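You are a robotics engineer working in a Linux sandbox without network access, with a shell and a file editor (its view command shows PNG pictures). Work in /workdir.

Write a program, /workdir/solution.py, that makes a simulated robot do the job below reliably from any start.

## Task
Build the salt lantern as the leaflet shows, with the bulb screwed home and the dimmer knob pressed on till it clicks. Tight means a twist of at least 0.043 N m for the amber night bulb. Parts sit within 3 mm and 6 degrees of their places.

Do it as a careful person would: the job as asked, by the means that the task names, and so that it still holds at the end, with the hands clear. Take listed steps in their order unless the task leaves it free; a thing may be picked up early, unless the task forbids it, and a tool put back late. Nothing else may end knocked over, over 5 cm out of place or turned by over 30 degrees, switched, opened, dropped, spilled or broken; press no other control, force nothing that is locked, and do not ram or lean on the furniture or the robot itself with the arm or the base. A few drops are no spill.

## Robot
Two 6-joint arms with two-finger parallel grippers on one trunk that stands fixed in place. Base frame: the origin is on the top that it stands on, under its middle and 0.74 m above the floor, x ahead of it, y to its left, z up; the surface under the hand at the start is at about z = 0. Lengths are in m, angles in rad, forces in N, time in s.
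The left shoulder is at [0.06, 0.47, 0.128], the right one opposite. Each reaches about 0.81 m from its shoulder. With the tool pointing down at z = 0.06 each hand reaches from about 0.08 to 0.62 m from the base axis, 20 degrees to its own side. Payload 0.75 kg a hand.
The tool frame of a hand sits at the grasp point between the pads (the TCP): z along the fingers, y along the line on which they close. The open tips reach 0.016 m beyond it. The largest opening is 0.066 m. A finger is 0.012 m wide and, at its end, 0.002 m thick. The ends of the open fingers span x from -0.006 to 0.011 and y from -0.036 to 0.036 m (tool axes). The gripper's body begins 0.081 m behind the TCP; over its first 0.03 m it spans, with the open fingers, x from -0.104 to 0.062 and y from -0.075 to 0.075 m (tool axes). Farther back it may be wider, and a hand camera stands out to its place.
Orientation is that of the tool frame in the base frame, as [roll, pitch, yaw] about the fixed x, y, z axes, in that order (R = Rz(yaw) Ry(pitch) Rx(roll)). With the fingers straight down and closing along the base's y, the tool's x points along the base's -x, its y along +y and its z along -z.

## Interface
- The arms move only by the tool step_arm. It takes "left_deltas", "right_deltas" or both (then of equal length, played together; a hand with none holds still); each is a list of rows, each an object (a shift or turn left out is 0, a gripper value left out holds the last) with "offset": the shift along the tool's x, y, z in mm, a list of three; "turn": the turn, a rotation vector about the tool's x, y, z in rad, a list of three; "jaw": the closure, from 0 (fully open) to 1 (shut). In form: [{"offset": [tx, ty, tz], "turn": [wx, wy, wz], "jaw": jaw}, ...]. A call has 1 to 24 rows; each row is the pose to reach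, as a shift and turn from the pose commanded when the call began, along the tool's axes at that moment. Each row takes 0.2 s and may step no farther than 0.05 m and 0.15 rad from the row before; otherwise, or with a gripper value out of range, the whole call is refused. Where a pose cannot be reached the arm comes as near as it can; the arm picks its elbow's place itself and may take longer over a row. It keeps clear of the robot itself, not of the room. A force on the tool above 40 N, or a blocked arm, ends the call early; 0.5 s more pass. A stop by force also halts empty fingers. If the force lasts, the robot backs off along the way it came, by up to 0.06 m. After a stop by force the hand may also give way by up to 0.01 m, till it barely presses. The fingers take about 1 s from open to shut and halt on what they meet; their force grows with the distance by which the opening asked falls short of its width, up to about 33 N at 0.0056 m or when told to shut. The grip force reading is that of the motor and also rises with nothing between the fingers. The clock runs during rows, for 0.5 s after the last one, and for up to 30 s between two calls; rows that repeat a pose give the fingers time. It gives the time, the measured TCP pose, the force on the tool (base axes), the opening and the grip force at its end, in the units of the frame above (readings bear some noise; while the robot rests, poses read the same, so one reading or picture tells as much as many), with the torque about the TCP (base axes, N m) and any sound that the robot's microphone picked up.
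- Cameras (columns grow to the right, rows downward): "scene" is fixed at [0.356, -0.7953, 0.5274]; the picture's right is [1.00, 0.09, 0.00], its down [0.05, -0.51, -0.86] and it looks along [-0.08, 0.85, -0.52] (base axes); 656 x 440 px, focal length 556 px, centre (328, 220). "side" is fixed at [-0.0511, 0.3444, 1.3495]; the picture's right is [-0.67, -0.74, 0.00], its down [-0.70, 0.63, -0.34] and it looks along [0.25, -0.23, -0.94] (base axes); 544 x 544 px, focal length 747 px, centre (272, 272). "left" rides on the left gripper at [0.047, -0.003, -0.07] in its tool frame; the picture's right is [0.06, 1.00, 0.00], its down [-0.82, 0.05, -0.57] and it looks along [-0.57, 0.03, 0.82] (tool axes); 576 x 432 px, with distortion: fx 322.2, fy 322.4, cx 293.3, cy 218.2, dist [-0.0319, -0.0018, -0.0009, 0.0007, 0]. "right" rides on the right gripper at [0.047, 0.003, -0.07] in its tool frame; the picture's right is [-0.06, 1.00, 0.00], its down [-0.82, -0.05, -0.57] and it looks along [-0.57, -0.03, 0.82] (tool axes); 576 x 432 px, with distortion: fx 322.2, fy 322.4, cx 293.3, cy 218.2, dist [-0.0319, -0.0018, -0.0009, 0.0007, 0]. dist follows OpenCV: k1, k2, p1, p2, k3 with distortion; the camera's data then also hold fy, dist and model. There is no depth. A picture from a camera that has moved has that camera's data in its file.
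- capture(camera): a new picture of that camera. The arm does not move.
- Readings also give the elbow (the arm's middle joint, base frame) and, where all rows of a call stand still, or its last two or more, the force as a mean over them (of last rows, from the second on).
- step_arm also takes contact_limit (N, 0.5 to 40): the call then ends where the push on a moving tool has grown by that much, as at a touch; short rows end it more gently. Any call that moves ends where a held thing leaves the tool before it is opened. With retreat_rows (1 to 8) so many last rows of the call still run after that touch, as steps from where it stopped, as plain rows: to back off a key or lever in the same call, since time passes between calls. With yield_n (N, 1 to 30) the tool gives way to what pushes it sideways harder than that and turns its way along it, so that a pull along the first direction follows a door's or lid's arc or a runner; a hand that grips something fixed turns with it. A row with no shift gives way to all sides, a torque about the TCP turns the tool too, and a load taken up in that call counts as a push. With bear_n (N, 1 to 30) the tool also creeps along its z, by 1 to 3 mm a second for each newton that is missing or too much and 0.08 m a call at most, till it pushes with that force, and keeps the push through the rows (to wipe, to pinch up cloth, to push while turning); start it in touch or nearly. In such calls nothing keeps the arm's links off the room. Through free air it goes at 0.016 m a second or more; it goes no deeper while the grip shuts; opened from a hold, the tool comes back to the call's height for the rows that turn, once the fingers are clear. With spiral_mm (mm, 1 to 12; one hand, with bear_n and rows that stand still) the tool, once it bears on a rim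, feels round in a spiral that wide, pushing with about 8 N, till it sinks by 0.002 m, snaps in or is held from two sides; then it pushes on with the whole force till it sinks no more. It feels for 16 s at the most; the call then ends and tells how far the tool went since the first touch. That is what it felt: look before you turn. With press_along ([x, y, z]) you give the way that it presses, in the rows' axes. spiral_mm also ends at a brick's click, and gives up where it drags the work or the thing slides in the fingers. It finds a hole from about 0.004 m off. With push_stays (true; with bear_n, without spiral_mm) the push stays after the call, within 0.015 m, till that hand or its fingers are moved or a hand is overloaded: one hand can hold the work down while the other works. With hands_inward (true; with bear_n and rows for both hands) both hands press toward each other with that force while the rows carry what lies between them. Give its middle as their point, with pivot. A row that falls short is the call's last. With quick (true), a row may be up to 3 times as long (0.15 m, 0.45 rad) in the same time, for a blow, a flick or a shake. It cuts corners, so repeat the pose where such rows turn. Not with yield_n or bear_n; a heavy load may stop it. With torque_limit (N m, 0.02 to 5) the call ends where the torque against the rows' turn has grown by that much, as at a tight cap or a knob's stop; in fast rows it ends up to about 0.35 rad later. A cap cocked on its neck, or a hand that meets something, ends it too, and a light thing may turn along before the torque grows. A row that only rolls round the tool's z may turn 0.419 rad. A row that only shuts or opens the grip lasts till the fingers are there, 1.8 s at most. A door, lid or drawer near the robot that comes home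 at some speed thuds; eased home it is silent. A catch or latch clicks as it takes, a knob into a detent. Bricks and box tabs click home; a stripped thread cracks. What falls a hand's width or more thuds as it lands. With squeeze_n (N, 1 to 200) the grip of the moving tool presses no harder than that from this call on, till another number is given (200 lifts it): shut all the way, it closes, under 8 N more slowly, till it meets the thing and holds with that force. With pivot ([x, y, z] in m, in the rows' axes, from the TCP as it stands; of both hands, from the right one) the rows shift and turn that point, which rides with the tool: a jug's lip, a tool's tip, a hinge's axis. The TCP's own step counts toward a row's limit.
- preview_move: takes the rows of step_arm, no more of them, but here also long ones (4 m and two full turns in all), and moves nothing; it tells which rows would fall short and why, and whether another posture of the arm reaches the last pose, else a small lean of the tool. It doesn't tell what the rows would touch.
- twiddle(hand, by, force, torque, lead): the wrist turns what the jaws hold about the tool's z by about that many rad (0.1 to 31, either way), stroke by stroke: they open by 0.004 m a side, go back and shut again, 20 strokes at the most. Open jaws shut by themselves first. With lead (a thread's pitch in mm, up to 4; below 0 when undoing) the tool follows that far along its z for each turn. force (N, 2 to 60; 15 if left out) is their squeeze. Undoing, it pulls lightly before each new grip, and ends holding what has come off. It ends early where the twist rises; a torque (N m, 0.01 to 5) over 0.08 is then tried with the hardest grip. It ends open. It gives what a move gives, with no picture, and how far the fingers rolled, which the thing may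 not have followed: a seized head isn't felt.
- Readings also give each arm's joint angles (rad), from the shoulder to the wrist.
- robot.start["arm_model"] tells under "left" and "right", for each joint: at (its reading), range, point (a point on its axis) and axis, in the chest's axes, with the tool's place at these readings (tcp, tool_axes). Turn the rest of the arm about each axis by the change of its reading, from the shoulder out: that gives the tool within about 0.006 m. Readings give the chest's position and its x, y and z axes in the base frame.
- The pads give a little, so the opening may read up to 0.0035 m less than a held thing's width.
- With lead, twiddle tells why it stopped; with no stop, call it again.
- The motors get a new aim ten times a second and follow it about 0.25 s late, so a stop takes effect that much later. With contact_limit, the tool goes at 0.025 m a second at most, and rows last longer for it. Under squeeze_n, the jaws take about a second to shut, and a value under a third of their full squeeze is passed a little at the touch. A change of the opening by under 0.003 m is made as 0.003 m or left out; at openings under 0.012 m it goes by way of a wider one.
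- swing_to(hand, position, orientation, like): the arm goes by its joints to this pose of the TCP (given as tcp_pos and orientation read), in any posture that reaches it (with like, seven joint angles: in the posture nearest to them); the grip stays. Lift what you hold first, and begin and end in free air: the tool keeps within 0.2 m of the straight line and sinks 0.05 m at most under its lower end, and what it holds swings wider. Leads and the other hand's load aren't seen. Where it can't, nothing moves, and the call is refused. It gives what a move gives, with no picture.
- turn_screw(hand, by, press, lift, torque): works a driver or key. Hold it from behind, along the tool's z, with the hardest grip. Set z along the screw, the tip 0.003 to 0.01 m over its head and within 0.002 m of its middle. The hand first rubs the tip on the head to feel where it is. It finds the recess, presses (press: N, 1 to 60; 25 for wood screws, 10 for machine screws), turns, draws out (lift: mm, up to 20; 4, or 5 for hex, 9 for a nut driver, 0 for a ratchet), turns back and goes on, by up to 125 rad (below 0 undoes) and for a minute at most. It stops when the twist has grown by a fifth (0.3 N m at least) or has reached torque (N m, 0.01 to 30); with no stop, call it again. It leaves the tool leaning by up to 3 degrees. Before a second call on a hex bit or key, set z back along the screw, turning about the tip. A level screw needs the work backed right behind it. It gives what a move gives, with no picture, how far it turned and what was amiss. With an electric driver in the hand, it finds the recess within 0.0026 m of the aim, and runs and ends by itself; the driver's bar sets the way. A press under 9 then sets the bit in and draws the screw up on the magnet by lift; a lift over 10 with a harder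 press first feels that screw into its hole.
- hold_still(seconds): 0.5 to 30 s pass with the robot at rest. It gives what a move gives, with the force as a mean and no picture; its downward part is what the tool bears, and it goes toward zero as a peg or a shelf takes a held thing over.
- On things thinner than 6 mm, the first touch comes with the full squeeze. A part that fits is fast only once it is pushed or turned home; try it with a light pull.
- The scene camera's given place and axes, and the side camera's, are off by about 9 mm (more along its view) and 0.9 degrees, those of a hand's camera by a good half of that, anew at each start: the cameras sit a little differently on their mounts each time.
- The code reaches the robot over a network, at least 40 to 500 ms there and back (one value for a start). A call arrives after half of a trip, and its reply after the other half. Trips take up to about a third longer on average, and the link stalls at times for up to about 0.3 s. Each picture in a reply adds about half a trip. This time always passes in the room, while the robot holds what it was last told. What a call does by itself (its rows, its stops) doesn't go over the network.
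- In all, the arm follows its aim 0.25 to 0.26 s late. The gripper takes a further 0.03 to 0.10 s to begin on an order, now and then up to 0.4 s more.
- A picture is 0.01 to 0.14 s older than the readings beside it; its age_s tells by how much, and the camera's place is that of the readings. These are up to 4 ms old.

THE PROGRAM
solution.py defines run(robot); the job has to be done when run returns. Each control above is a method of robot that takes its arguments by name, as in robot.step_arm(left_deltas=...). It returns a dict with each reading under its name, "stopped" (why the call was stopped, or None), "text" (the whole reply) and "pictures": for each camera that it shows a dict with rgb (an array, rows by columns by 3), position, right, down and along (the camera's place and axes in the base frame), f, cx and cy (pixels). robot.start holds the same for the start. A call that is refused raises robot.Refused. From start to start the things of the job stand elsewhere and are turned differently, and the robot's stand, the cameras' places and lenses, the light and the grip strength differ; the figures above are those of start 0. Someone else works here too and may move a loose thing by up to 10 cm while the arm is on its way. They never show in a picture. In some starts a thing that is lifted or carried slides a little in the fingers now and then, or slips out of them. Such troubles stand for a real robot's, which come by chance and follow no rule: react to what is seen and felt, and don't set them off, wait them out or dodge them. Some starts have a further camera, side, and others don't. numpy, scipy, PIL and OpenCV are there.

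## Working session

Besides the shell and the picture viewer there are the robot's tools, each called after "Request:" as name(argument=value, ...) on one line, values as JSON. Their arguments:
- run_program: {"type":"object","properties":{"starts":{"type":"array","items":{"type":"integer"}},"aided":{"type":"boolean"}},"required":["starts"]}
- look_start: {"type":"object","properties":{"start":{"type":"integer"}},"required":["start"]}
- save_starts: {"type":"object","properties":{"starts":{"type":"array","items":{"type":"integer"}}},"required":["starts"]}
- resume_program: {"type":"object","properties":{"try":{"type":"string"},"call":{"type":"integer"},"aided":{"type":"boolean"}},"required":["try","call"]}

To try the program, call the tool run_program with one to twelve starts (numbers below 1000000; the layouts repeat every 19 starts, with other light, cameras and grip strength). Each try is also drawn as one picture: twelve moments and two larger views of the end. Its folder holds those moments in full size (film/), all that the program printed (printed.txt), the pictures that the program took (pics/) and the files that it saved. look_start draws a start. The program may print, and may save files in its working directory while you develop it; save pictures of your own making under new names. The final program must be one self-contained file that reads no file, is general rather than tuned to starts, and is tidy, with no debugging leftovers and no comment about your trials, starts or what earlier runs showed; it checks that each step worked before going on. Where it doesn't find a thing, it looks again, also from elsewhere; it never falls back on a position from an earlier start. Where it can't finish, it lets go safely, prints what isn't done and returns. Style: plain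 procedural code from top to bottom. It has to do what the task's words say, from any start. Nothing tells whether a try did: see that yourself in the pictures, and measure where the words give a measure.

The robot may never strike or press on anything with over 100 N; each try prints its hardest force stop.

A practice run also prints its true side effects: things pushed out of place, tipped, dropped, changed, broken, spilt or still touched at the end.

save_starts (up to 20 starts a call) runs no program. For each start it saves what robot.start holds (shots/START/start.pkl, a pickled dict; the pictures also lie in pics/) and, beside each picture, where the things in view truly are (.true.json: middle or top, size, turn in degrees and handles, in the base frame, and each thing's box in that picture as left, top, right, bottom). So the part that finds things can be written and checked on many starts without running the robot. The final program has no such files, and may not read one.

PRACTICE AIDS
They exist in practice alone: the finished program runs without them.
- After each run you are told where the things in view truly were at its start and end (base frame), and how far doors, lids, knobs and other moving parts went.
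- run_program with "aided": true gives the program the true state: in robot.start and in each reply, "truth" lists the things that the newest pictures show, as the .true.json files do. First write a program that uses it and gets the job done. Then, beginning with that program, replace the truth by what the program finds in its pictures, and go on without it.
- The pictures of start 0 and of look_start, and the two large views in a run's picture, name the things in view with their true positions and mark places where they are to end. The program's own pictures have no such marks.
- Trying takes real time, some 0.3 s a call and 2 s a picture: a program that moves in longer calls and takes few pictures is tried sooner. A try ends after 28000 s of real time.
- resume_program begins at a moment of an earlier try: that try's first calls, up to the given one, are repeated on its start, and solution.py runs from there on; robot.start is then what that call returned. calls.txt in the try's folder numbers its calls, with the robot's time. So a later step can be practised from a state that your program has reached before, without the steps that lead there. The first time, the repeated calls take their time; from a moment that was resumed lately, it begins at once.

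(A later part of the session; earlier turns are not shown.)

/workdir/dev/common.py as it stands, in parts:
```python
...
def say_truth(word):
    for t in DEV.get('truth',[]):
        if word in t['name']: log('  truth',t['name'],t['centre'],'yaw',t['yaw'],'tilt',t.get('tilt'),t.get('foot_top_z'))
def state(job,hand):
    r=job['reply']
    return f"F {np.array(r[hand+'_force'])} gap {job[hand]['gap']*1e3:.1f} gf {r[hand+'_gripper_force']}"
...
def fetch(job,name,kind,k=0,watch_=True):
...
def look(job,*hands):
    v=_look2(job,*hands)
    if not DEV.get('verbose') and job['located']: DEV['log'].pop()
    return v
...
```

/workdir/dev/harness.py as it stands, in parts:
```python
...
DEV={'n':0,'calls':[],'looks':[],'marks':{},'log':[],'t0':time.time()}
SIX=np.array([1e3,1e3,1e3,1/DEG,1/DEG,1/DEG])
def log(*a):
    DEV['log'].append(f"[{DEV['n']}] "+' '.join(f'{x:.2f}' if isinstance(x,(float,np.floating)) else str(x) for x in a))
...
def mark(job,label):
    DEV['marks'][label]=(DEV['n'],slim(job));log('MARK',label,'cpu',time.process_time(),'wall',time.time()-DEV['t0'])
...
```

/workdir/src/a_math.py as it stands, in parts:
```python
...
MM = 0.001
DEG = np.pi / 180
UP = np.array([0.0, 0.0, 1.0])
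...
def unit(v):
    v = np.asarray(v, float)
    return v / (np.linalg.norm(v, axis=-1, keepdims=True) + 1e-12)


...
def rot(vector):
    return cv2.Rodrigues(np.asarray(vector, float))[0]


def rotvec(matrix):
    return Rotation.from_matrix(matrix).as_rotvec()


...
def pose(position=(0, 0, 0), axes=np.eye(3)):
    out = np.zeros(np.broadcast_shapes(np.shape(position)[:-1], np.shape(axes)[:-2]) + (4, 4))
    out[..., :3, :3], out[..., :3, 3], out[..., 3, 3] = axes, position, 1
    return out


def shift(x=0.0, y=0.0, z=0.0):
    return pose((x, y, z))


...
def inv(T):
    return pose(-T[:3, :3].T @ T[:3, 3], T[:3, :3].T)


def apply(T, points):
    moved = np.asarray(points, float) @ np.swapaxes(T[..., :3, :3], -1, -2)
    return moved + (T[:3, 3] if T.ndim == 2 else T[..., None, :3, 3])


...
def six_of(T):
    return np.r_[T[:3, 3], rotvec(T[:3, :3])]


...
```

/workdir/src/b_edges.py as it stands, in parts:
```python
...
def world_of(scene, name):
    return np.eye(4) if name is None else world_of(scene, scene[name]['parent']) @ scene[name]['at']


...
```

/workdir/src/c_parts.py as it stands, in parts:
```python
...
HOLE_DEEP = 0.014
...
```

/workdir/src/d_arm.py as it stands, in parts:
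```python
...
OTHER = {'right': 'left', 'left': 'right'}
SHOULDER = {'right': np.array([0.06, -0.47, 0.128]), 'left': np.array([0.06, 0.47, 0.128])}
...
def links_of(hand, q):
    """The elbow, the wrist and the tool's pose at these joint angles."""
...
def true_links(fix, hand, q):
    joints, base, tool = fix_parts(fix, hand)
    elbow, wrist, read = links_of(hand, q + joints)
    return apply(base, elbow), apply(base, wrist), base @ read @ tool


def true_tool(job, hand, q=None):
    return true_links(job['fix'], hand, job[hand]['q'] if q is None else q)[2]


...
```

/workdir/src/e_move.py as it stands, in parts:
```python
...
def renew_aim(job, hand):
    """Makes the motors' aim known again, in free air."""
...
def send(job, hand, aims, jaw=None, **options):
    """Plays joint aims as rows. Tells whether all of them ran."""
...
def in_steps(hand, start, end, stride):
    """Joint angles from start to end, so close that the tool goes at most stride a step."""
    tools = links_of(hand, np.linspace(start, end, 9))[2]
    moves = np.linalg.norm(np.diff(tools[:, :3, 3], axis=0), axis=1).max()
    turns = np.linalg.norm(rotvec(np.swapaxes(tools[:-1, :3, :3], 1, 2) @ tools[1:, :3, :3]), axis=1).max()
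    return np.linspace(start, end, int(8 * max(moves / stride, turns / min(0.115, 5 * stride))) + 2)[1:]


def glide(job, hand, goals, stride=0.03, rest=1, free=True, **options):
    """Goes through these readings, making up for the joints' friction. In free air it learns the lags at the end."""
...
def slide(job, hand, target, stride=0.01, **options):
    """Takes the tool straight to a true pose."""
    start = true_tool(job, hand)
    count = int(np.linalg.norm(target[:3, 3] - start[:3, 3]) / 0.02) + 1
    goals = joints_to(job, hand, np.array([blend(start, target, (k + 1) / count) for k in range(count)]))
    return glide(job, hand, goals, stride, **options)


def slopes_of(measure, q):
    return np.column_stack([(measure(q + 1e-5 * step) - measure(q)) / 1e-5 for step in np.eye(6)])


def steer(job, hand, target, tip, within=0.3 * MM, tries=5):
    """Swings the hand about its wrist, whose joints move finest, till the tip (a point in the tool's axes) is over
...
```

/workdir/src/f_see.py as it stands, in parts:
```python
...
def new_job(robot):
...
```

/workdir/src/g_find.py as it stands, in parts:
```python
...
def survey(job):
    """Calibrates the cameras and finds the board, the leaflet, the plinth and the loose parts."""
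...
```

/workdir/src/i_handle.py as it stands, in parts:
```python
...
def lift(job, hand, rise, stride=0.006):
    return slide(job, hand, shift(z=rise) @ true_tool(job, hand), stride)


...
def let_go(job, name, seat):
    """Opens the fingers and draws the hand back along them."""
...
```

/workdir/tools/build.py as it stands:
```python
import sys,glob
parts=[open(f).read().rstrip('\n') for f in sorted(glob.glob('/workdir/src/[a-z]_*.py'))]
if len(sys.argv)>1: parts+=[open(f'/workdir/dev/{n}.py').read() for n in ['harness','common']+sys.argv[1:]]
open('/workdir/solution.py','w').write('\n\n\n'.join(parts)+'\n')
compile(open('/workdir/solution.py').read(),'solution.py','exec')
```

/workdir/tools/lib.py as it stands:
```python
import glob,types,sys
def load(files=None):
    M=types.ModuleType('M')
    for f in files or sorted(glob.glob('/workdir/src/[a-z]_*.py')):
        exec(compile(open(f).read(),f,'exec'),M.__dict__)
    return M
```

```bash
cd /workdir; cat > dev/e5.py <<'EOF'
def held_at(job,name):
    f=job['scene'][name];return true_tool(job,f['parent'])@f['carried']
def tool_at(job,name,at): return at@inv(job['scene'][name]['carried'])
def bring(job,name,at,tip,within=1.0*MM):
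    f=job['scene'][name];hand=f['parent']
    for attempt in range(3):
        look(job,hand,OTHER[hand])
        now=held_at(job,name);off=apply(now,tip)-apply(at,tip);ang=np.linalg.norm(rotvec(now[:3,:3]@at[:3,:3].T))
        far=np.hypot(*off[:2])>.005 or abs(off[2])>.005 or ang>2.5*DEG
        if far:
            slide(job,hand,shift(z=.006)@tool_at(job,name,at),.004);slide(job,hand,tool_at(job,name,at),.002)
        steer(job,hand,tool_at(job,name,at),apply(f['carried'],tip),within,3)
        if not far: break
def swing(job,name,tip,by):
    f=job['scene'][name];hand=f['parent'];t=apply(f['carried'],tip);T=true_tool(job,hand)
    def error(q):
        tool=true_tool(job,hand,q);return np.r_[(apply(tool,t)-apply(T,t)-by)[:2],.05*rotvec(tool[:3,:3]@T[:3,:3].T)[2]]
    q=job[hand]['q'];S=slopes_of(error,q)*(0,0,0,1,1,1);step=S.T@np.linalg.solve(S@S.T+1e-4*np.eye(3),error(q))
    glide(job,hand,[q-step],.0012,free=False)
def corner_in(job,name,seat,tilt=10*DEG,inset=3*MM,over=2*MM,d1=2.5*MM):
    f=job['scene'][name];hand=f['parent'];S=world_of(job['scene'],'plinth')@seat
    wrist=true_links(job['fix'],hand,job[hand]['q'])[1]
    way=apply(inv(S),SHOULDER[hand]);c=np.r_[np.sign(way[:2]),0];A=.013*c;n0=DEV['n']
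    def at(u,depth,t):
        return world_of(job['scene'],'plinth')@seat@pose((.0136-u)*c+(HOLE_DEEP-depth)*UP,rot(t*unit(np.cross(UP,c))))@pose(-A)
    def where(label):
        H=inv(world_of(job['scene'],'plinth')@seat)@held_at(job,name);a=apply(H,A);r=rotvec(H[:3,:3])/DEG
        log(f'   {label:6s} u {(.0136-a[0]*c[0])*1e3:5.1f} {(.0136-a[1]*c[1])*1e3:5.1f} depth {(HOLE_DEEP-a[2])*1e3:5.1f} rot',r,state(job,hand));return HOLE_DEEP-a[2]
    slide(job,hand,tool_at(job,name,at(inset,-.018,tilt)),.01);slide(job,hand,tool_at(job,name,at(inset,-.008,tilt)),.002)
    bring(job,name,at(inset,-.008,tilt),A);d=where('hover')
    for k in range(3):
        slide(job,hand,shift(z=d-d1)@true_tool(job,hand),.0015,free=False);d=where('down')
        if d>d1-.0015: break
    swing(job,name,A,S[:3,:3]@c*(inset+over));d=where('swing')
    slide(job,hand,pose(-(.011-d)*held_at(job,name)[:3,2])@true_tool(job,hand),.0015,free=False);d=where('sink')
    look(job,hand,OTHER[hand]);d=where('seen');log('   slip',six_of(job['G']@f['at'])*SIX)
    ok=d>.0075
    if ok:
        S=world_of(job['scene'],'plinth')@seat
        slide(job,hand,tool_at(job,name,S@shift(z=.001)),.003,free=False);where('level')
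        look(job,hand,OTHER[hand]);where('seen');log('   slip',six_of(job['G']@f['at'])*SIX)
    log('CORNER',name,ok,DEV['n']-n0,'q',job[hand]['q'].round(2).tolist());return ok
def experiment(robot):
    job=new_job(robot);sc=job['scene']
    log('survey',survey(job));mark(job,'surveyed')
    for k in range(4):
        name=f'post {k}';r=fetch(job,name,'post',k)
        if not r: continue
        seat,entry,hand=r;mark(job,name+' near')
        for a in range(5):
            ok=corner_in(job,name,seat)
            if ok and a>=1: break
            lift(job,hand,.025,.003)
        let_go(job,name,seat);look(job,hand,OTHER[hand]);log('placed',six_of(inv(seat)@sc[name]['at'])*SIX,sc[name]['support']);mark(job,name)
    say_truth('post')
EOF
python3 tools/build.py e5
```

```text
(no output)
```

Request:
run_program(starts=[0,1,2], aided=true)

```text
start 0: the program ran to its end; ended at 384 s after 226 calls; force stops 0; side effects: none; picture: runs/015_start0/film.png
truly, at the start (base frame, m): lantern plinth middle [0.332, 0.027, 0.034], turned -90.0 degrees; brass reflector middle [0.2, -0.252, 0.011], turned 133.0 degrees; grooved post middle [0.364, -0.124, 0.069], turned -90.0 degrees; grooved post middle [0.363, -0.194, 0.069], turned -90.0 degrees; grooved post middle [0.434, -0.124, 0.069], turned -90.0 degrees; grooved post middle [0.433, -0.194, 0.069], turned -90.0 degrees; salt tile middle [0.276, 0.202, 0.056], turned -90.0 degrees; salt tile middle [0.326, 0.202, 0.056], turned -90.0 degrees; salt tile middle [0.376, 0.201, 0.056], turned -90.0 degrees; salt tile middle [0.426, 0.201, 0.056], turned -90.0 degrees; lantern roof middle [0.332, 0.362, 0.026], turned -90.0 degrees; salt dome middle [0.24, -0.346, 0.027], turned 77.0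 degrees; amber night bulb middle [0.383, -0.273, 0.019], turned 68.0 degrees; brass dimmer knob middle [0.458, -0.324, 0.014], turned 37.0 degrees; project board middle [0.35, 0.026, 0.011], turned -90.0 degrees; lantern leaflet middle [0.614, 0.08, 0.133], turned -92.0 degrees
truly, at the end (base frame, m): lantern plinth middle [0.332, 0.027, 0.034], turned -90.0 degrees; brass reflector middle [0.2, -0.252, 0.011], turned 133.0 degrees; grooved post middle [0.404, 0.08, 0.085], turned 0.0 degrees; grooved post middle [0.418, -0.227, 0.031], turned -122.0 degrees; grooved post middle [0.403, -0.028, 0.085], turned -91.0 degrees; grooved post middle [0.296, -0.027, 0.085], turned 179.0 degrees; salt tile middle [0.276, 0.202, 0.056], turned -90.0 degrees; salt tile middle [0.326, 0.202, 0.056], turned -90.0 degrees; salt tile middle [0.376, 0.201, 0.056], turned -90.0 degrees; salt tile middle [0.426, 0.201, 0.056], turned -90.0 degrees; lantern roof middle [0.332, 0.362, 0.026], turned -90.0 degrees; salt dome middle [0.24, -0.346, 0.027], turned 77.0 degrees; amber night bulb middle [0.37, -0.265, 0.019], turned 151.0 degrees; brass dimmer knob middle [0.459, -0.324, 0.014], turned 37.0 degrees; project board middle [0.35, 0.026, 0.011], turned -90.0 degrees; lantern leaflet middle [0.614, 0.08, 0.133], turned -92.0 degrees

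start 1: the program ran to its end; ended at 500 s after 292 calls; force stops 0; side effects: none; picture: runs/015_start1/film.png
truly, at the start (base frame, m): lantern plinth middle [0.304, 0.042, 0.034], turned 12.0 degrees; brass reflector middle [0.218, -0.157, 0.012], turned -29.0 degrees; grooved post middle [0.371, -0.1, 0.069], turned -90.0 degrees; grooved post middle [0.371, -0.17, 0.069], turned -90.0 degrees; grooved post middle [0.441, -0.1, 0.069], turned -90.0 degrees; grooved post middle [0.441, -0.17, 0.069], turned -90.0 degrees; salt tile middle [0.281, 0.225, 0.056], turned -90.0 degrees; salt tile middle [0.331, 0.225, 0.056], turned -90.0 degrees; salt tile middle [0.381, 0.225, 0.056], turned -90.0 degrees; salt tile middle [0.431, 0.225, 0.056], turned -90.0 degrees; lantern roof middle [0.336, 0.385, 0.026], turned -90.0 degrees; salt dome middle [0.237, -0.296, 0.027], turned -46.0 degrees; amber night bulb middle [0.434, -0.283, 0.019], turned 44.0 degrees; brass dimmer knob middle [0.488, -0.254, 0.014], turned -160.0 degrees; project board middle [0.356, 0.05, 0.011], turned -90.0 degrees; lantern leaflet middle [0.618, 0.028, 0.133], turned -90.0 degrees
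truly, at the end (base frame, m): lantern plinth middle [0.304, 0.042, 0.034], turned 12.0 degrees; brass reflector middle [0.218, -0.157, 0.012], turned -29.0 degrees; grooved post middle [0.236, 0.101, 0.085], turned 101.0 degrees; grooved post middle [0.259, -0.004, 0.085], turned -168.0 degrees; grooved post middle [0.341, 0.123, 0.085], turned 12.0 degrees; grooved post middle [0.352, 0.01, 0.099], turned -70.0 degrees; salt tile middle [0.281, 0.225, 0.056], turned -90.0 degrees; salt tile middle [0.331, 0.225, 0.056], turned -90.0 degrees; salt tile middle [0.381, 0.225, 0.056], turned -90.0 degrees; salt tile middle [0.431, 0.225, 0.056], turned -90.0 degrees; lantern roof middle [0.336, 0.385, 0.026], turned -90.0 degrees; salt dome middle [0.237, -0.296, 0.027], turned -46.0 degrees; amber night bulb middle [0.426, -0.271, 0.019], turned 126.0 degrees; brass dimmer knob middle [0.488, -0.254, 0.014], turned -160.0 degrees; project board middle [0.356, 0.05, 0.011], turned -90.0 degrees; lantern leaflet middle [0.618, 0.028, 0.133], turned -90.0 degrees

start 2: the program ran to its end; ended at 274 s after 161 calls; force stops 0; side effects: none; picture: runs/015_start2/film.png
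truly, at the start (base frame, m): lantern plinth middle [0.34, -0.007, 0.034], turned 100.0 degrees; brass reflector middle [0.216, -0.237, 0.012], turned -37.0 degrees; grooved post middle [0.361, -0.15, 0.069], turned -90.0 degrees; grooved post middle [0.362, -0.22, 0.069], turned -90.0 degrees; grooved post middle [0.431, -0.149, 0.069], turned -90.0 degrees; grooved post middle [0.432, -0.219, 0.069], turned -90.0 degrees; salt tile middle [0.269, 0.174, 0.056], turned -90.0 degrees; salt tile middle [0.319, 0.175, 0.056], turned -90.0 degrees; salt tile middle [0.369, 0.175, 0.056], turned -90.0 degrees; salt tile middle [0.419, 0.176, 0.056], turned -90.0 degrees; lantern roof middle [0.323, 0.335, 0.026], turned -90.0 degrees; salt dome middle [0.258, -0.323, 0.027], turned -63.0 degrees; amber night bulb middle [0.482, -0.254, 0.019], turned -106.0 degrees; brass dimmer knob middle [0.394, -0.278, 0.014], turned 101.0 degrees; project board middle [0.345, 0.0, 0.011], turned -90.0 degrees; lantern leaflet middle [0.623, 0.023, 0.133], turned -90.0 degrees
truly, at the end (base frame, m): lantern plinth middle [0.34, -0.007, 0.034], turned 100.0 degrees; brass reflector middle [0.216, -0.237, 0.012], turned -37.0 degrees; grooved post middle [0.361, -0.15, 0.069], turned -90.0 degrees; grooved post middle [0.384, -0.054, 0.085], turned -81.0 degrees; grooved post middle [0.431, -0.149, 0.069], turned -90.0 degrees; grooved post middle [0.34, 0.019, 0.071], turned -8.0 degrees; salt tile middle [0.269, 0.175, 0.056], turned -90.0 degrees; salt tile middle [0.319, 0.175, 0.056], turned -90.0 degrees; salt tile middle [0.369, 0.175, 0.056], turned -90.0 degrees; salt tile middle [0.419, 0.176, 0.056], turned -90.0 degrees; lantern roof middle [0.323, 0.335, 0.026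], turned -90.0 degrees; salt dome middle [0.258, -0.323, 0.027], turned -63.0 degrees; amber night bulb middle [0.477, -0.252, 0.019], turned 166.0 degrees; brass dimmer knob middle [0.394, -0.278, 0.014], turned 101.0 degrees; project board middle [0.345, 0.0, 0.011], turned -90.0 degrees; lantern leaflet middle [0.623, 0.023, 0.133], turned -90.0 degrees
```

```bash
cd /workdir; cut -c1-150 runs/015_start0/log.txt
```

```text
[18] survey True
[18] MARK surveyed cpu 5.96 wall 30.34
[18] plan post 0 0.00 right 0.00
[27] pick True F [-0.3 -0.9  2.1] gap 25.0 gf 33.5
[29] held [ 0.7 -0.5 -0.9 -0.3 -0.1  0.2] F [ 0.9  0.6 -3.8] gap 25.0 gf 33.2
[31] travel True
[33] watch True
[33] MARK post 0 near cpu 7.34 wall 72.43
[40]    hover  u   2.9   0.8 depth  -8.1 rot [7.  7.1 0.5] F [-0.3  1.1 -0.9] gap 25.0 gf 33.0
[41]    down   u   2.8   0.2 depth   2.6 rot [6.6 6.9 0.5] F [1.1 0.  1.6] gap 25.0 gf 32.9
[42]    swing  u  -1.3  -3.4 depth   3.8 rot [6.  6.2 0.7] F [1.3 1.2 6. ] gap 25.0 gf 32.7
[43]    sink   u   2.5  -3.1 depth   4.4 rot [6.1 6.8 0.7] F [-1.4 -0.6 10. ] gap 25.0 gf 32.4
[45]    seen   u  -0.2  -1.7 depth   4.8 rot [6.5 5.8 1. ] F [-1.4 -0.6 10. ] gap 25.0 gf 32.4
[45]    slip [ 2.2 -0.1 -0.2 -0.2 -1.1  0.4]
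[45] CORNER post 0 False 12 q [1.12, 0.36, 1.38, -0.08, 1.26, 2.69]
[50]    hover  u   2.1   3.2 depth  -9.7 rot [ 6.7  6.8 -0.4] F [ 0.8 -0.2  1. ] gap 25.0 gf 33.6
[51]    down   u   2.8   1.4 depth   3.0 rot [ 6.7  6.6 -0.4] F [-0.3 -0.6  1. ] gap 25.0 gf 32.8
[52]    swing  u  -2.4  -1.9 depth   5.8 rot [ 6.   5.7 -0.6] F [1.3 1.7 2. ] gap 25.0 gf 33.3
[53]    sink   u  -1.8  -1.4 depth  10.1 rot [ 5.9  5.8 -0.4] F [1.8 0.8 1.1] gap 25.0 gf 33.0
[55]    seen   u   1.7   1.2 depth  11.1 rot [ 6.7  8.4 -0.2] F [1.8 0.8 1.1] gap 25.0 gf 33.0
[55]    slip [-1.4  0.8  0.2  0.4  1.   0.4]
[56]    level  u   1.9  -0.9 depth  13.2 rot [ 0.   0.1 -0.2] F [-2.7 -4.8 -1.5] gap 25.0 gf 32.6
[58]    seen   u   0.9   0.8 depth  13.7 rot [0.2 0.2 0. ] F [-2.7 -4.8 -1.5] gap 25.0 gf 32.6
[58]    slip [-1.2  1.   0.1  0.5  0.8  0.6]
[58] CORNER post 0 True 12 q [1.08, 0.56, 1.08, -0.02, 1.53, 2.67]
[62] placed [-0.1  0.1 -0.2  0.2  0.2 -0.6] 0.94
[62] MARK post 0 cpu 9.96 wall 137.54
[62] plan post 1 0.12 right 10.00
[74] pick True F [-0.7  0.7  5.7] gap 25.2 gf 33.0
[76] held [-0.2  1.9  0.5  1.1 -0.1 -0. ] F [ 0.1  0.4 -2.2] gap 25.2 gf 32.9
[77] travel True
[79] watch True
[79] MARK post 1 near cpu 11.68 wall 176.64
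[85]    hover  u   2.8   3.2 depth  -8.2 rot [ 7.  -6.9 -0. ] F [ 1.8  3.1 -0.2] gap 25.0 gf 32.7
[86]    down   u   4.7   5.4 depth  -1.3 rot [ 7.6 -7.3  0. ] F [ 0.3  0.7 -0.1] gap 25.0 gf 32.7
[87]    down   u   6.1   7.6 depth  -0.2 rot [ 8.  -7.5  0.2] F [0.1 0.6 1.1] gap 25.0 gf 32.8
[88]    down   u   6.6   8.3 depth   0.8 rot [ 8.1 -7.7  0.2] F [-0.7 -1.4  0.1] gap 25.0 gf 32.9
[89]    swing  u   2.9   4.3 depth   2.6 rot [ 7.4 -6.9  0.1] F [1.2 1.5 2.9] gap 25.0 gf 33.0
[90]    sink   u   5.8   8.9 depth   2.4 rot [ 8.2 -7.5  0.2] F [-2.6 -0.7  7.2] gap 25.0 gf 32.9
[92]    seen   u   5.7   6.8 depth   3.0 rot [ 8.  -7.6  0.2] F [-2.6 -0.7  7.2] gap 25.0 gf 32.9
[92]    slip [-0.4  1.3  1.2  0.8  0.2  0.2]
[92] CORNER post 1 False 13 q [1.0, 0.48, 1.23, -0.24, 1.18, -2.07]
[99]    hover  u   2.7   2.2 depth  -7.3 rot [ 6.9 -6.7  0. ] F [-1.2 -1.2 -0.7] gap 25.0 gf 33.2
[100]    down   u   3.1   2.2 depth   2.3 rot [ 6.7 -6.7 -0.2] F [-0.5 -0.4  4.5] gap 25.0 gf 33.0
[101]    swing  u  -1.3   1.5 depth   3.4 rot [ 6.3 -6.4 -0.1] F [0.9 4.5 2.9] gap 25.0 gf 32.8
[102]    sink   u   0.6   4.2 depth   3.4 rot [ 6.8 -6.7 -0.1] F [-3.4 -2.9 10.8] gap 25.0 gf 33.1
[104]    seen   u   3.4   1.5 depth   3.6 rot [ 6.2 -8.6 -0. ] F [-3.4 -2.9 10.8] gap 25.0 gf 33.1
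[104]    slip [ 2.3  0.   1.7 -0.1 -1.5  0.5]
[104] CORNER post 1 False 11 q [1.0, 0.48, 1.23, -0.23, 1.2, -2.06]
[112]    hover  u   3.8   2.0 depth  -5.8 rot [ 6.9 -6.9  0.1] F [-1.5 -1.4 -0.8] gap 25.0 gf 33.2
[113]    down   u   3.4   2.1 depth   2.6 rot [ 6.8 -6.8  0.2] F [-0.8 -0.4  4.8] gap 25.0 gf 33.1
[114]    swing  u  -3.4   0.6 depth   4.0 rot [ 6.2 -5.8  0.3] F [0.9 2.  0.2] gap 25.0 gf 33.2
[115]    sink   u  -2.7   1.0 depth   8.3 rot [ 6.2 -5.8  0.2] F [-1.3 -0.4  6.4] gap 25.0 gf 33.0
[117]    seen   u   1.6   1.0 depth   8.1 rot [ 7.3 -8.5  0.5] F [-1.3 -0.4  6.4] gap 25.0 gf 33.0
[117]    slip [ 6.3  1.5  2.6  0.8 -3.9  0.9]
[118]    level  u   0.3   2.3 depth  13.1 rot [0.4 0.  0.1] F [-3.4 -5.1 -1.9] gap 25.0 gf 32.9
[120]    seen   u   0.3   0.5 depth  13.8 rot [ 0.5 -0.2 -0.5] F [-3.4 -5.1 -1.9] gap 25.0 gf 32.9
[120]    slip [ 6.3  1.6  2.2  0.9 -3.9  0.4]
[120] CORNER post 1 True 15 q [0.96, 0.73, 0.8, -0.12, 1.57, -2.17]
[124] placed [-0.2 -0.1  0.2  0.  -0.1 -0.4] 0.94
[124] MARK post 1 cpu 15.36 wall 278.43
[124] plan post 2 1.21 right 30.00
[134] pick True F [-1.   0.9  3.5] gap 25.2 gf 33.4
[136] held [-0.3  1.6  1.6  1.   0.2 -0. ] F [-0.3  0.7 -2.5] gap 25.2 gf 32.4
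[139] travel True
[141] watch True
[141] MARK post 2 near cpu 17.56 wall 325.89
[148]    hover  u   3.4   4.9 depth  -6.3 rot [-7.6 -6.7 -0.3] F [ 4.1  3.8 -1.2] gap 25.0 gf 33.0
[149]    down   u   3.0   5.5 depth   3.6 rot [-7.8 -6.6 -0.4] F [ 0.  -0.5  4. ] gap 25.0 gf 33.1
[150]    swing  u  -0.9   2.3 depth   4.4 rot [-7.1 -6.   0.1] F [0.9 0.1 5.2] gap 25.0 gf 33.0
[151]    sink   u   2.2   2.7 depth   4.4 rot [-7.3 -6.5 -0. ] F [-1.2 -2.8  8.8] gap 25.0 gf 33.3
[153]    seen   u   3.0   5.5 depth   4.6 rot [-8.7 -7.8  0.4] F [-1.2 -2.8  8.8] gap 25.0 gf 33.3
[153]    slip [ 1.  -0.5  1.7 -0.5 -0.7  0.1]
[153] CORNER post 2 False 12 q [0.92, 0.6, 1.15, 0.36, 0.84, 2.27]
[161]    hover  u   2.6   2.6 depth  -4.4 rot [-7.4 -6.7  0.1] F [-2.8 -2.3 -0.6] gap 25.0 gf 33.3
[162]    down   u   2.7   0.9 depth   3.2 rot [-7.3 -6.8  0.5] F [0.7 1.5 1.2] gap 25.0 gf 33.4
[163]    swing  u  -2.0  -1.3 depth   5.4 rot [-6.6 -6.1  0.5] F [-0.4 -1.1 -0.1] gap 25.0 gf 33.1
[164]    sink   u  -1.2  -0.4 depth   9.0 rot [-6.7 -6.3  0.8] F [ 0.3 -1.9  4.3] gap 25.0 gf 32.7
[166]    seen   u   1.6   1.2 depth   9.2 rot [-7.  -8.7  0.6] F [ 0.3 -1.9  4.3] gap 25.0 gf 32.7
[166]    slip [ 4.7 -1.6  1.7 -1.1 -2.9 -0.2]
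[167]    level  u   4.4  -0.9 depth  12.2 rot [-0.5 -0.4  0.6] F [-3.8 -3.7 -0.6] gap 25.0 gf 32.6
[169]    seen   u   0.0   0.1 depth  11.4 rot [-0.4  1.4  0.6] F [-3.8 -3.7 -0.6] gap 25.0 gf 32.6
[169]    slip [ 1.6 -1.2  2.2 -0.9 -1.  -0.2]
[169] CORNER post 2 True 15 q [0.92, 0.89, 0.58, 0.29, 1.32, 2.45]
[173] placed [-0.5 -0.2 -0.7 -0.2  0.3 -0. ] 0.97
[173] MARK post 2 cpu 19.75 wall 395.32
[173] plan post 3 0.44 right 20.00
[184] pick True F [2.7 3.  0. ] gap 25.0 gf 32.9
[186] held [ 0.4  2.4  1.   0.7 -0.3 -0.4] F [ 0.5 -0.2 -2.2] gap 25.0 gf 32.8
[187] SAYS step_arm stopped in row 5 (right hand): the held thing left the tool; the commanded pose is now the measured one stopped in row 5 (right ha
[190] travel True
[192] watch True
[192] MARK post 3 near cpu 22.91 wall 436.35
[198]    hover  u   2.2   4.3 depth  -6.9 rot [-7.3  7.   0.1] F [1.3 5.2 0.1] gap 0.0 gf 22.7
[199]    down   u   0.6   2.0 depth   5.3 rot [-6.9  6.6  0.2] F [ 0.6 -0.6  1.9] gap 0.0 gf 22.1
[200]    swing  u  -5.0  -3.5 depth   9.4 rot [-5.9  5.5  0.2] F [-0.5 -0.8  0.5] gap 0.0 gf 22.7
[201]    sink   u  -6.4  -4.9 depth  13.0 rot [-5.6  5.2  0.2] F [-0.5  0.7  1.8] gap 0.0 gf 22.6
[203]    seen   u  -5.3  -6.0 depth  13.1 rot [-5.7  5.2  0.3] F [-0.5  0.7  1.8] gap 0.0 gf 22.6
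[203]    slip [ 0.4  2.4  1.   0.7 -0.3 -0.4]
[204]    level  u  -1.1  -0.2 depth  13.5 rot [-0.2 -0.3  0.1] F [-2.3 -4.6 -1.7] gap 0.0 gf 22.9
[206]    seen   u   0.4  -1.3 depth  13.7 rot [-0.2 -0.2 -0. ] F [-2.3 -4.6 -1.7] gap 0.0 gf 22.9
[206]    slip [ 0.4  2.4  1.   0.7 -0.3 -0.4]
[206] CORNER post 3 True 14 q [1.1, 0.64, 1.0, 0.15, 1.19, 2.62]
[214]    hover  u   2.0   2.0 depth  -4.2 rot [-6.8  7.  -0.2] F [-1.1 -2.4 -0.5] gap 0.0 gf 22.6
[215]    down   u   1.8   2.1 depth   2.7 rot [-6.9  6.9 -0.4] F [-0.6  0.5  1.6] gap 0.0 gf 22.0
[216]    swing  u  -4.8  -6.7 depth   9.5 rot [-5.2  5.6 -0.2] F [-0.3 -3.5 -0.6] gap 0.0 gf 22.4
[217]    sink   u  -4.7  -6.3 depth  11.9 rot [-5.2  5.7  0. ] F [0.1 0.8 1.7] gap 0.0 gf 22.1
[219]    seen   u  -3.6  -7.6 depth  12.1 rot [-5.4  5.8  0. ] F [0.1 0.8 1.7] gap 0.0 gf 22.1
[219]    slip [ 0.4  2.4  1.   0.7 -0.3 -0.4]
[220]    level  u   0.2   1.4 depth  11.4 rot [-0.4  0.   0.1] F [-2.3 -5.  -1.3] gap 0.0 gf 22.4
[222]    seen   u   1.7   0.3 depth  11.6 rot [-0.4  0.1  0. ] F [-2.3 -5.  -1.3] gap 0.0 gf 22.4
[222]    slip [ 0.4  2.4  1.   0.7 -0.3 -0.4]
[222] CORNER post 3 True 15 q [1.1, 0.64, 1.0, 0.15, 1.19, 2.62]
[226] placed [0. 0. 0. 0. 0. 0.] 0.22
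[226] MARK post 3 cpu 25.35 wall 477.07
[226]   truth grooved post [0.404, 0.08, 0.085] yaw 0.00 tilt 0 [0.022, 0.148]
[226]   truth grooved post [0.418, -0.227, 0.031] yaw -122.00 tilt 100 [0.004, 0.058]
[226]   truth grooved post [0.403, -0.028, 0.085] yaw -91.00 tilt 0 [0.022, 0.148]
[226]   truth grooved post [0.296, -0.027, 0.085] yaw 179.00 tilt 0 [0.022, 0.148]
[226] END cpu 25.35
```

```bash
cd /workdir; for s in 1 2; do echo == $s; grep -v "MARK\|travel True\|watch True\|level\|slip" runs/015_start$s/log.txt | cut -c1-130 | sed 's/gap 2[45].. gf 3...$//' ; done | head -170
```

```text
== 1
[15] survey True
[15] plan post 0 0.25 right 10.00
[24] pick True F [-1.9 -1.1  3.1] gap 25.2 gf 29.6
[26] held [-0.   2.2  0.5  1.3 -0.  -0.2] F [ 0.9  0.  -2.5] 
[32]    hover  u   1.8  -0.4 depth  -6.8 rot [ 6.6 -6.7 -0.1] F [2.4 4.1 0.3] gap 25.2 gf 29.5
[33]    down   u   4.9   2.4 depth   0.7 rot [ 6.9 -7.4  0.3] F [ 1.1  2.1 12.8] 
[34]    down   u   7.3   3.7 depth   0.6 rot [ 7.3 -7.8  0.4] F [-0.6 -0.7 10. ] gap 25.2 gf 29.9
[35]    down   u   9.9   4.4 depth   0.6 rot [ 7.6 -8.   0.4] F [-0.1 -0.3 10.2] 
[36]    swing  u   4.2   1.2 depth   1.4 rot [ 6.7 -7.3  0.4] F [-0.2 -0.4  9.6] gap 25.2 gf 29.5
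[37]    sink   u  11.6   4.4 depth   1.5 rot [ 7.3 -8.6  0.8] F [ 0.3 -0.3 12.3] 
[39]    seen   u  11.9   1.9 depth   1.9 rot [ 7.3 -8.7  0.8] F [ 0.3 -0.3 12.3] 
[39] CORNER post 0 False 11 q [1.07, 0.52, 1.15, -0.22, 1.21, -2.18]
[47]    hover  u   3.3   3.6 depth  -5.3 rot [ 7.4 -7.2 -0.1] F [2.1 5.1 0.3] 
[48]    down   u   2.5   0.7 depth   2.4 rot [ 7.  -6.8 -0.1] F [-0.7 -0.5  9.5] gap 25.2 gf 29.9
[49]    swing  u  -3.3  -2.9 depth   2.7 rot [ 6.1 -6.3 -0.3] F [1.5 4.3 9. ] 
[50]    sink   u   1.2  -1.1 depth   2.9 rot [ 6.7 -7.  -0.3] F [ 0.6  3.4 14.4] 
[52]    seen   u   1.4  -3.5 depth   3.1 rot [ 6.7 -7.  -0.4] F [ 0.6  3.4 14.4] 
[52] CORNER post 0 False 12 q [1.08, 0.51, 1.16, -0.21, 1.24, -2.16]
[66]    hover  u   2.8   3.8 depth  -6.7 rot [ 7.6 -6.7 -0. ] F [ 2.   4.3 -1.5] 
[67]    down   u   1.7   3.1 depth   3.3 rot [ 7.6 -6.6  0.1] F [-0.1  0.4  4.2] gap 24.8 gf 29.9
[68]    swing  u  -2.8   1.1 depth   3.3 rot [ 7.  -6.   0.1] F [0.7 1.6 5.6] gap 25.2 gf 29.8
[69]    sink   u   1.0   2.8 depth   3.6 rot [ 7.5 -6.8  0.2] F [ 0.9  2.3 11.5] 
[71]    seen   u   1.1   0.5 depth   3.6 rot [ 7.5 -6.9  0.2] F [ 0.9  2.3 11.5] 
[71] CORNER post 0 False 18 q [1.07, 0.51, 1.17, -0.19, 1.23, -2.17]
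[84]    hover  u   3.4   3.1 depth  -7.4 rot [ 7.6 -7.1 -0.1] F [ 0.9  3.2 -0.9] 
[85]    down   u   4.4   3.0 depth   0.7 rot [ 7.7 -7.4 -0. ] F [0.4 0.6 1. ] 
[86]    down   u   4.1   2.5 depth   3.4 rot [ 7.6 -7.4 -0.1] F [-0.2  0.6  4.5] 
[87]    swing  u   2.0   1.3 depth   3.5 rot [ 7.3 -7.  -0.1] F [2.3 3.7 6. ] 
[88]    sink   u   6.8   2.9 depth   3.3 rot [ 7.6 -7.9  0.2] F [1.  1.5 8.5] gap 24.8 gf 29.6
[90]    seen   u   7.0   0.6 depth   3.6 rot [ 7.6 -8.   0.2] F [1.  1.5 8.5] gap 24.8 gf 29.6
[90] CORNER post 0 False 18 q [1.07, 0.51, 1.17, -0.21, 1.21, -2.17]
[98]    hover  u   3.5   2.8 depth  -6.4 rot [ 6.9 -7.1  0. ] F [-0.9 -2.2 -0.6] 
[99]    down   u   3.3   3.5 depth   2.5 rot [ 6.9 -7.1  0.1] F [0.2 0.9 1.2] gap 24.8 gf 29.2
[100]    swing  u  -0.1   0.1 depth   3.7 rot [ 6.3 -6.6  0.1] F [3.3 3.8 5.6] gap 24.8 gf 29.8
[101]    sink   u   3.0   3.1 depth   4.0 rot [ 6.8 -7.2  0.2] F [-0.1  0.1 12. ] 
[103]    seen   u   3.3   0.7 depth   4.1 rot [ 6.8 -7.3  0.2] F [-0.1  0.1 12. ] 
[103] CORNER post 0 False 12 q [1.08, 0.53, 1.15, -0.21, 1.24, -2.17]
[108] placed [0. 0. 0. 0. 0. 0.] 0.27
[108] plan post 1 1.90 right 40.00
[117] pick True F [-2.3 -1.8  0. ] gap 24.8 gf 29.6
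[119] held [-0.7  1.6  0.5  0.9 -0.1  0.2] F [ 1.2  0.7 -2.3] 
[131]    hover  u   1.7   2.5 depth  -6.4 rot [-7.7 -6.9 -0. ] F [ 0.9  1.1 -2.1] 
[132]    down   u   2.5   2.4 depth   2.3 rot [-7.7 -7.1  0.1] F [ 0.1  0.7 -0.2] gap 24.8 gf 29.9
[133]    swing  u  -2.0  -0.6 depth   6.4 rot [-7.2 -5.9  0.3] F [1.4 2.4 1.3] 
[134]    sink   u  -0.5  -0.4 depth   8.0 rot [-7.1 -6.3  0.2] F [ 0.5 -1.3  3.1] 
[136]    seen   u   1.8   1.5 depth   8.0 rot [-7.8 -8.6  0.1] F [ 0.5 -1.3  3.1] 
[139]    seen   u   0.3   0.5 depth  14.0 rot [-0.3 -0.3  0.2] F [-3.9 -5.3 -1.8] gap 24.8 gf 29.4
[139] CORNER post 1 True 15 q [0.98, 0.84, 0.75, 0.48, 1.17, 2.27]
[147]    hover  u   0.7   1.8 depth  -2.6 rot [-6.8 -7.3 -0.1] F [-2.7 -3.7 -0.6] 
[148]    down   u   1.7   3.4 depth   1.1 rot [-7.2 -7.7 -0.1] F [0.3 0.2 0.1] gap 24.8 gf 29.2
[149]    swing  u  -3.0   0.5 depth   3.5 rot [-6.4 -6.9  0.2] F [-1.3 -1.7  2.7] 
[150]    sink   u   0.6   1.7 depth   3.3 rot [-6.5 -7.7 -0.1] F [-1.1 -1.5  4.9] gap 24.8 gf 29.9
[152]    seen   u   3.8   3.1 depth   2.6 rot [ -7.  -10.3   0.1] F [-1.1 -1.5  4.9] gap 24.8 gf 29.9
[152] CORNER post 1 False 12 q [0.97, 0.64, 1.12, 0.61, 0.9, 2.06]
[160]    hover  u   2.1   4.4 depth  -6.1 rot [-7.5 -6.7 -0.1] F [-0.3  1.1  0.2] 
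[161]    down   u   2.9   4.4 depth   0.2 rot [-7.4 -6.9 -0.2] F [0.6 1.2 0.8] 
[162]    down   u   3.3   4.0 depth   1.1 rot [-7.3 -7.  -0.4] F [1.6 0.  0.8] gap 24.8 gf 29.9
[163]    swing  u  -0.2   1.3 depth   3.0 rot [-6.8 -6.3 -0. ] F [1.3 1.4 4.9] gap 24.8 gf 29.9
[164]    sink   u   3.2   2.5 depth   2.6 rot [-7.  -7.  -0.2] F [-1.  -1.9  5.8] 
[166]    seen   u   2.3   4.3 depth   2.8 rot [-7.5 -7.2 -0.1] F [-1.  -1.9  5.8] 
[166] CORNER post 1 False 13 q [0.99, 0.67, 1.04, 0.52, 0.95, 2.16]
[173]    hover  u   3.0   3.2 depth  -6.1 rot [-7.  -6.8 -0.1] F [ 0.4 -1.   0.4] gap 24.8 gf 29.5
[174]    down   u   3.4   3.9 depth   2.3 rot [-7.1 -7.  -0.2] F [1.3 0.8 3.9] 
[175]    swing  u   0.3   2.6 depth   3.0 rot [-6.9 -6.5  0.3] F [ 0.3 -1.1  5.7] gap 24.8 gf 29.8
[176]    sink   u   5.3   3.4 depth   2.6 rot [-7.3 -7.4  0.2] F [1.  0.2 7.8] gap 24.8 gf 29.8
[178]    seen   u   1.3   5.1 depth   2.8 rot [-7.8 -6.1  0.2] F [1.  0.2 7.8] gap 24.8 gf 29.8
[178] CORNER post 1 False 11 q [0.98, 0.67, 1.04, 0.53, 0.95, 2.15]
[186]    hover  u   4.0   3.6 depth  -5.1 rot [-7.  -7.3 -0.4] F [ 0.3 -0.7 -0.3] 
[187]    down   u   3.9   1.0 depth   2.8 rot [-6.4 -7.3 -0.3] F [-0.2  1.4  1.1] 
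[188]    swing  u  -1.5  -0.2 depth   6.8 rot [-5.9 -6.4 -0.3] F [ 0.8 -0.4  1.5] gap 24.8 gf 29.6
[189]    sink   u  -1.1   0.0 depth   8.4 rot [-5.9 -6.5 -0.3] F [ 0.5 -1.9  4.5] gap 24.8 gf 29.7
[191]    seen   u   1.8   1.1 depth   7.9 rot [-6.  -9.1 -0.4] F [ 0.5 -1.9  4.5] gap 24.8 gf 29.7
[194]    seen   u   0.1   0.6 depth  12.0 rot [0.1 0.2 0.4] F [-3.1 -3.1 -0.1] gap 24.8 gf 29.8
[194] CORNER post 1 True 15 q [0.99, 0.95, 0.49, 0.41, 1.36, 2.39]
[198] placed [-0.3 -0.1 -0.1 -0.3  0.1  0.1] 0.93
[198] plan post 2 0.56 right -20.00
[208] pick True F [2.9 5.4 0.2] gap 25.2 gf 29.9
[210] held [-1.7 -0.7  0.2 -0.2  1.   0.2] F [-3.3 -4.2 -1.7] gap 25.2 gf 29.6
[212] watch False
[219]    hover  u   4.5   0.5 depth  -7.5 rot [-6.9  7.3 -0.4] F [ 0.2  1.8 -0.7] gap 25.2 gf 29.5
[220]    down   u   5.2   3.8 depth  -0.4 rot [-7.6  7.3 -0.4] F [1.1 1.7 9.1] 
[221]    down   u   6.0   5.5 depth  -0.5 rot [-8.   7.4 -0.6] F [-0.5  1.   7.1] gap 24.8 gf 29.9
[222]    down   u   6.7   7.0 depth   1.9 rot [-8.3  7.5 -0.6] F [-0.2  0.1  3.8] 
[223]    swing  u   3.5   2.8 depth   3.2 rot [-7.7  6.8 -0.3] F [0.9 2.8 7.9] 
[224]    sink   u   4.9   9.2 depth   2.8 rot [-8.8  7.6 -0. ] F [-1.  -3.3  8.1] 
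[226]    seen   u   2.9   1.8 depth   2.9 rot [-5.6  7.2 -0.1] F [-1.  -3.3  8.1] 
[226] CORNER post 2 False 14 q [1.22, 0.49, 1.26, 0.17, 0.96, -0.61]
[234]    hover  u   3.7   3.1 depth  -3.8 rot [-7.3  7.  -0.3] F [-0.5 -0.8 -0.6] 
[235]    down   u   3.9   3.5 depth   2.6 rot [-7.4  7.  -0.4] F [-1.  -2.1  3. ] 
[236]    swing  u   2.4  -0.3 depth   2.9 rot [-6.7  6.6 -0.1] F [1.  0.2 5.1] 
[237]    sink   u   3.4   1.1 depth   8.3 rot [-6.9  6.9 -0. ] F [-0.4 -2.3  4.3] gap 24.8 gf 29.8
[239]    seen   u   1.2   2.8 depth   8.4 rot [-8.8  6.4 -0.1] F [-0.4 -2.3  4.3] gap 24.8 gf 29.8
[242]    seen   u   0.2   1.4 depth  13.2 rot [-0.8  0.4 -0.4] F [-2.3 -5.1  0. ] 
[242] CORNER post 2 True 15 q [1.2, 0.67, 0.94, 0.17, 1.27, -0.56]
[246] placed [ 0.1 -0.9 -0.5  0.1  0.  -0.7] 0.92
[246] plan post 3 0.00 right 0.00
[254] pick True F [0.8 0.4 4.1] 
[256] held [-1.2  0.2  0.7  0.1  0.5  0.3] F [ 0.7  0.1 -3.5] gap 24.8 gf 29.6
[265]    hover  u   4.0   1.9 depth  -7.6 rot [6.6 7.2 0.3] F [2.4 4.8 0. ] gap 24.8 gf 29.9
[266]    down   u   1.5   1.7 depth   2.9 rot [6.8 6.9 0.7] F [-0.2  0.9  6.3] 
[267]    swing  u  -3.0  -1.4 depth   3.7 rot [6.1 6.1 0.7] F [0.1 0.5 0.7] 
[268]    sink   u  -3.0  -0.8 depth   7.9 rot [6.1 6.  0.7] F [0.1 0.2 7.5] 
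[270]    seen   u   0.9   1.3 depth   8.8 rot [6.8 8.7 0.5] F [0.1 0.2 7.5] 
[273]    seen   u  -0.0   1.0 depth  13.0 rot [-0.2  0.4 -0.1] F [-1.9 -4.4 -1. ] 
[273] CORNER post 3 True 14 q [1.17, 0.62, 0.99, -0.05, 1.62, 2.59]
[278]    hover  u   2.3   3.4 depth  -8.2 rot [7.1 7.3 0.1] F [2.7 4.4 0.6] gap 25.2 gf 29.6
[279]    down   u   4.1   2.2 depth   0.3 rot [7.2 7.6 0.2] F [-0.3  1.7  0.9] 
[280]    down   u   3.9   2.2 depth   0.9 rot [7.2 7.6 0.2] F [-0.2  1.1  0.2] gap 25.2 gf 29.6
[281]    down   u   3.7   1.8 depth   1.5 rot [7.1 7.5 0. ] F [-0.9 -0.3  0.5] 
[282]    swing  u  -1.6  -0.7 depth   4.2 rot [6.4 6.8 0.3] F [1.7 2.2 1.3] 
[283]    sink   u  -0.5  -0.3 depth   8.4 rot [6.5 7.1 0. ] F [1.2 1.3 6.4] 
[285]    seen   u   1.1   1.3 depth   9.0 rot [6.8 8.3 0.1] F [1.2 1.3 6.4] 
[288]    seen   u   0.4   1.0 depth  13.8 rot [-0.1  0.6  0.2] F [-2.5 -6.5 -1.4] 
[288] CORNER post 3 True 14 q [1.18, 0.64, 0.96, -0.07, 1.66, 2.59]
[292] placed [ 0.1  0.3 -0.   0.1  0.1  0.2] 0.94
[292]   truth grooved post [0.236, 0.101, 0.085] yaw 101.00 tilt 0 [0.022, 0.148]
[292]   truth grooved post [0.259, -0.004, 0.085] yaw -168.00 tilt 0 [0.022, 0.148]
[292]   truth grooved post [0.341, 0.123, 0.085] yaw 12.00 tilt 0 [0.022, 0.148]
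[292]   truth grooved post [0.352, 0.01, 0.099] yaw -70.00 tilt 0 [0.036, 0.162]
[292] END cpu 35.44
== 2
[20] survey True
[20] plan post 0 0.52 right 20.00
[28] pick True F [-1.2 -0.8  4.5] 
[30] held [-1.8  0.   0.7  0.   0.   0. ] F [ 0.4  0.2 -2.6] 
[42]    hover  u   2.4   1.5 depth  -5.3 rot [-7.2 -6.6  0.1] F [ 1.3  1.4 -1.5] 
[43]    down   u   2.4   2.2 depth   5.9 rot [-7.  -6.6  0. ] F [1.3 1.  2.4] 
[44]    swing  u  -3.4   0.9 depth   8.5 rot [-6.5 -5.7  0. ] F [1.5 1.2 0.7] 
[45]    sink   u  -1.6   2.4 depth   8.4 rot [-6.7 -6.2 -0.1] F [1.1 0.  7.9] 
[47]    seen   u  -2.5   1.4 depth   9.0 rot [-6.7 -6.2 -0. ] F [1.1 0.  7.9] 
[50]    seen   u   0.6   1.7 depth  13.4 rot [-0.6 -0.3 -0.3] F [-4.3 -4.4  0.4] 
[50] CORNER post 0 True 15 q [0.93, 0.74, 0.8, 0.29, 1.37, 2.32]
[58]    hover  u   4.0   5.9 depth  -6.3 rot [-7.4 -7.2 -0.3] F [ 0.1  0.4 -0.1] 
[59]    down   u   4.6   6.6 depth   2.3 rot [-7.5 -7.5 -0.4] F [ 0.8 -1.3  4.8] 
[60]    swing  u   0.5   4.3 depth   3.2 rot [-6.8 -6.9 -0.4] F [1.3 0.6 4.5] 
[61]    sink   u   4.7   6.3 depth   2.7 rot [-7.2 -7.7 -0.8] F [-0.2 -2.   9.7] 
[63]    seen   u   3.8   5.5 depth   3.2 rot [-7.3 -7.9 -0.7] F [-0.2 -2.   9.7] 
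[63] CORNER post 0 False 12 q [0.92, 0.53, 1.19, 0.34, 1.04, 2.22]
[70]    hover  u   3.7   2.4 depth  -5.2 rot [-7.1 -7.2  0.1] F [-1.7 -2.3  0. ] 
[71]    down   u   4.4   2.5 depth   1.6 rot [-7.1 -7.3  0.2] F [-0.3  0.8  1.3] 
[72]    swing  u  -1.4   1.8 depth   4.2 rot [-6.5 -6.4 -0.5] F [2.2 1.9 4.4] 
[73]    sink   u   1.3   3.8 depth   4.0 rot [-6.8 -7.  -0.6] F [-1.2 -2.9  7.3] 
[75]    seen   u   3.3   2.2 depth   4.7 rot [-6.5 -7.8 -0.9] F [-1.2 -2.9  7.3] 
[75] CORNER post 0 False 11 q [0.92, 0.53, 1.18, 0.33, 1.05, 2.23]
[80]    hover  u   3.9   2.3 depth  -8.3 rot [-7.1 -7.5 -0.2] F [0.8 0.7 1.3] 
[81]    down   u   3.6   2.2 depth   4.4 rot [-7.  -7.3 -0. ] F [1.6 1.3 1.1] 
[82]    swing  u  -2.4   1.4 depth   6.4 rot [-6.6 -6.5 -0.3] F [2.8 2.1 2.3] 
[83]    sink   u  -0.3   3.3 depth   6.2 rot [-6.9 -7.1 -0.3] F [ 0.3 -1.1  9.2] 
[85]    seen   u  -1.2   2.5 depth   6.3 rot [-7.  -7.2 -0.3] F [ 0.3 -1.1  9.2] 
[85] CORNER post 0 False 9 q [0.92, 0.52, 1.19, 0.32, 1.05, 2.22]
[93]    hover  u   2.5   3.2 depth  -2.0 rot [-7.1 -6.7  0.1] F [-0.3 -0.3  1.3] 
[94]    down   u   2.6   4.0 depth   3.8 rot [-7.2 -6.6  0.1] F [0.2 0.3 0. ] 
[95]    swing  u  -3.1   1.3 depth   6.4 rot [-6.3 -5.7 -0.3] F [ 0.8 -0.6  1.7] 
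[96]    sink   u  -2.1   4.4 depth   6.8 rot [-6.7 -6.  -0.5] F [-0.5 -2.5  7.1] 
[98]    seen   u  -2.9   3.2 depth   7.0 rot [-6.8 -6.1 -0.4] F [-0.5 -2.5  7.1] 
[98] CORNER post 0 False 12 q [0.92, 0.54, 1.17, 0.3, 1.08, 2.24]
[103] look ('right', 'left') False board:0.90/184 post0:0.18/161 post1:0.48/317 tile1:0.73/15 tile3:0.53/58 plinth:0.48/386 bulb:0
[103] placed [0. 0. 0. 0. 0. 0.] 0.18
[103] plan post 1 0.01 right 0.00
[108] pick False F [-1.7 -0.6  0.6] gap 44.2 gf 0.2
[108] plan post 2 0.00 right 0.00
[111] pick False F [ 2.9  3.4 -0.2] gap 44.2 gf 0.1
[111] plan post 3 0.00 right 0.00
[119] pick True F [0.3 0.1 6.6] 
[121] held [-0.1 -0.2  0.6 -0.1  0.2  0.1] F [ 0.5  0.4 -2.4] 
[136]    hover  u  10.0  -2.7 depth  -8.2 rot [ 7.1 -7.3 -0.9] F [ 3.   2.9 -0.1] 
[137]    down   u  11.0  -2.9 depth   0.4 rot [ 7.2 -7.6 -0.8] F [-0.6  1.   8. ] 
[138]    down   u  11.1  -2.9 depth   0.4 rot [ 7.2 -7.7 -0.8] F [-0.1  0.1  8.1] 
[139]    down   u  11.2  -2.8 depth   0.4 rot [ 7.2 -7.7 -0.8] F [-1.  -1.   6.5] 
```

```bash
cd /workdir; cat > dev/e6.py <<'EOF'
def experiment(robot):
    job=new_job(robot);hand='right';arm=job[hand];renew_aim(job,hand)
    g=np.array([0.6,0.35,1.0,0.1,1.45,0.8]);send(job,hand,list(in_steps(hand,arm['aim'],g,.03))+[g]*2)
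    def say(l): log(l,'q-g',((arm['q']-g)*1e3).round(1).tolist(),'tcp',((links_of(hand,arm['q'])[2]-links_of(hand,g)[2])[:3,3]*1e3).round(1).tolist(),job['reply'][hand+'_force'],job['reply'][hand+'_wrist_torque'])
    back=g-np.array([20,45,35,15,15,15])*1e-3
    for n in (1,3,12):
        for k in range(7):
            send(job,hand,list(np.linspace(g,back,3)[1:])+[back]*3+list(np.linspace(back,g,n+1)[1:])+[g]*3);say(f'run{n}')
    for k in range(5): send(job,hand,[g]*3);say('still')
    for j,st in((0,.6e-3),(4,1e-3),(1,.6e-3)):
        for k in range(14):
            a=arm['aim'].copy();a[j]+=st;send(job,hand,[a]*3);say(f'j{j} {(a[j]-g[j])*1e3:.1f}')
EOF
python3 tools/build.py e6; python3 tools/rr.py 015_start1 45 52 -c 2 -s 1.4
```

```text
(no output)
```

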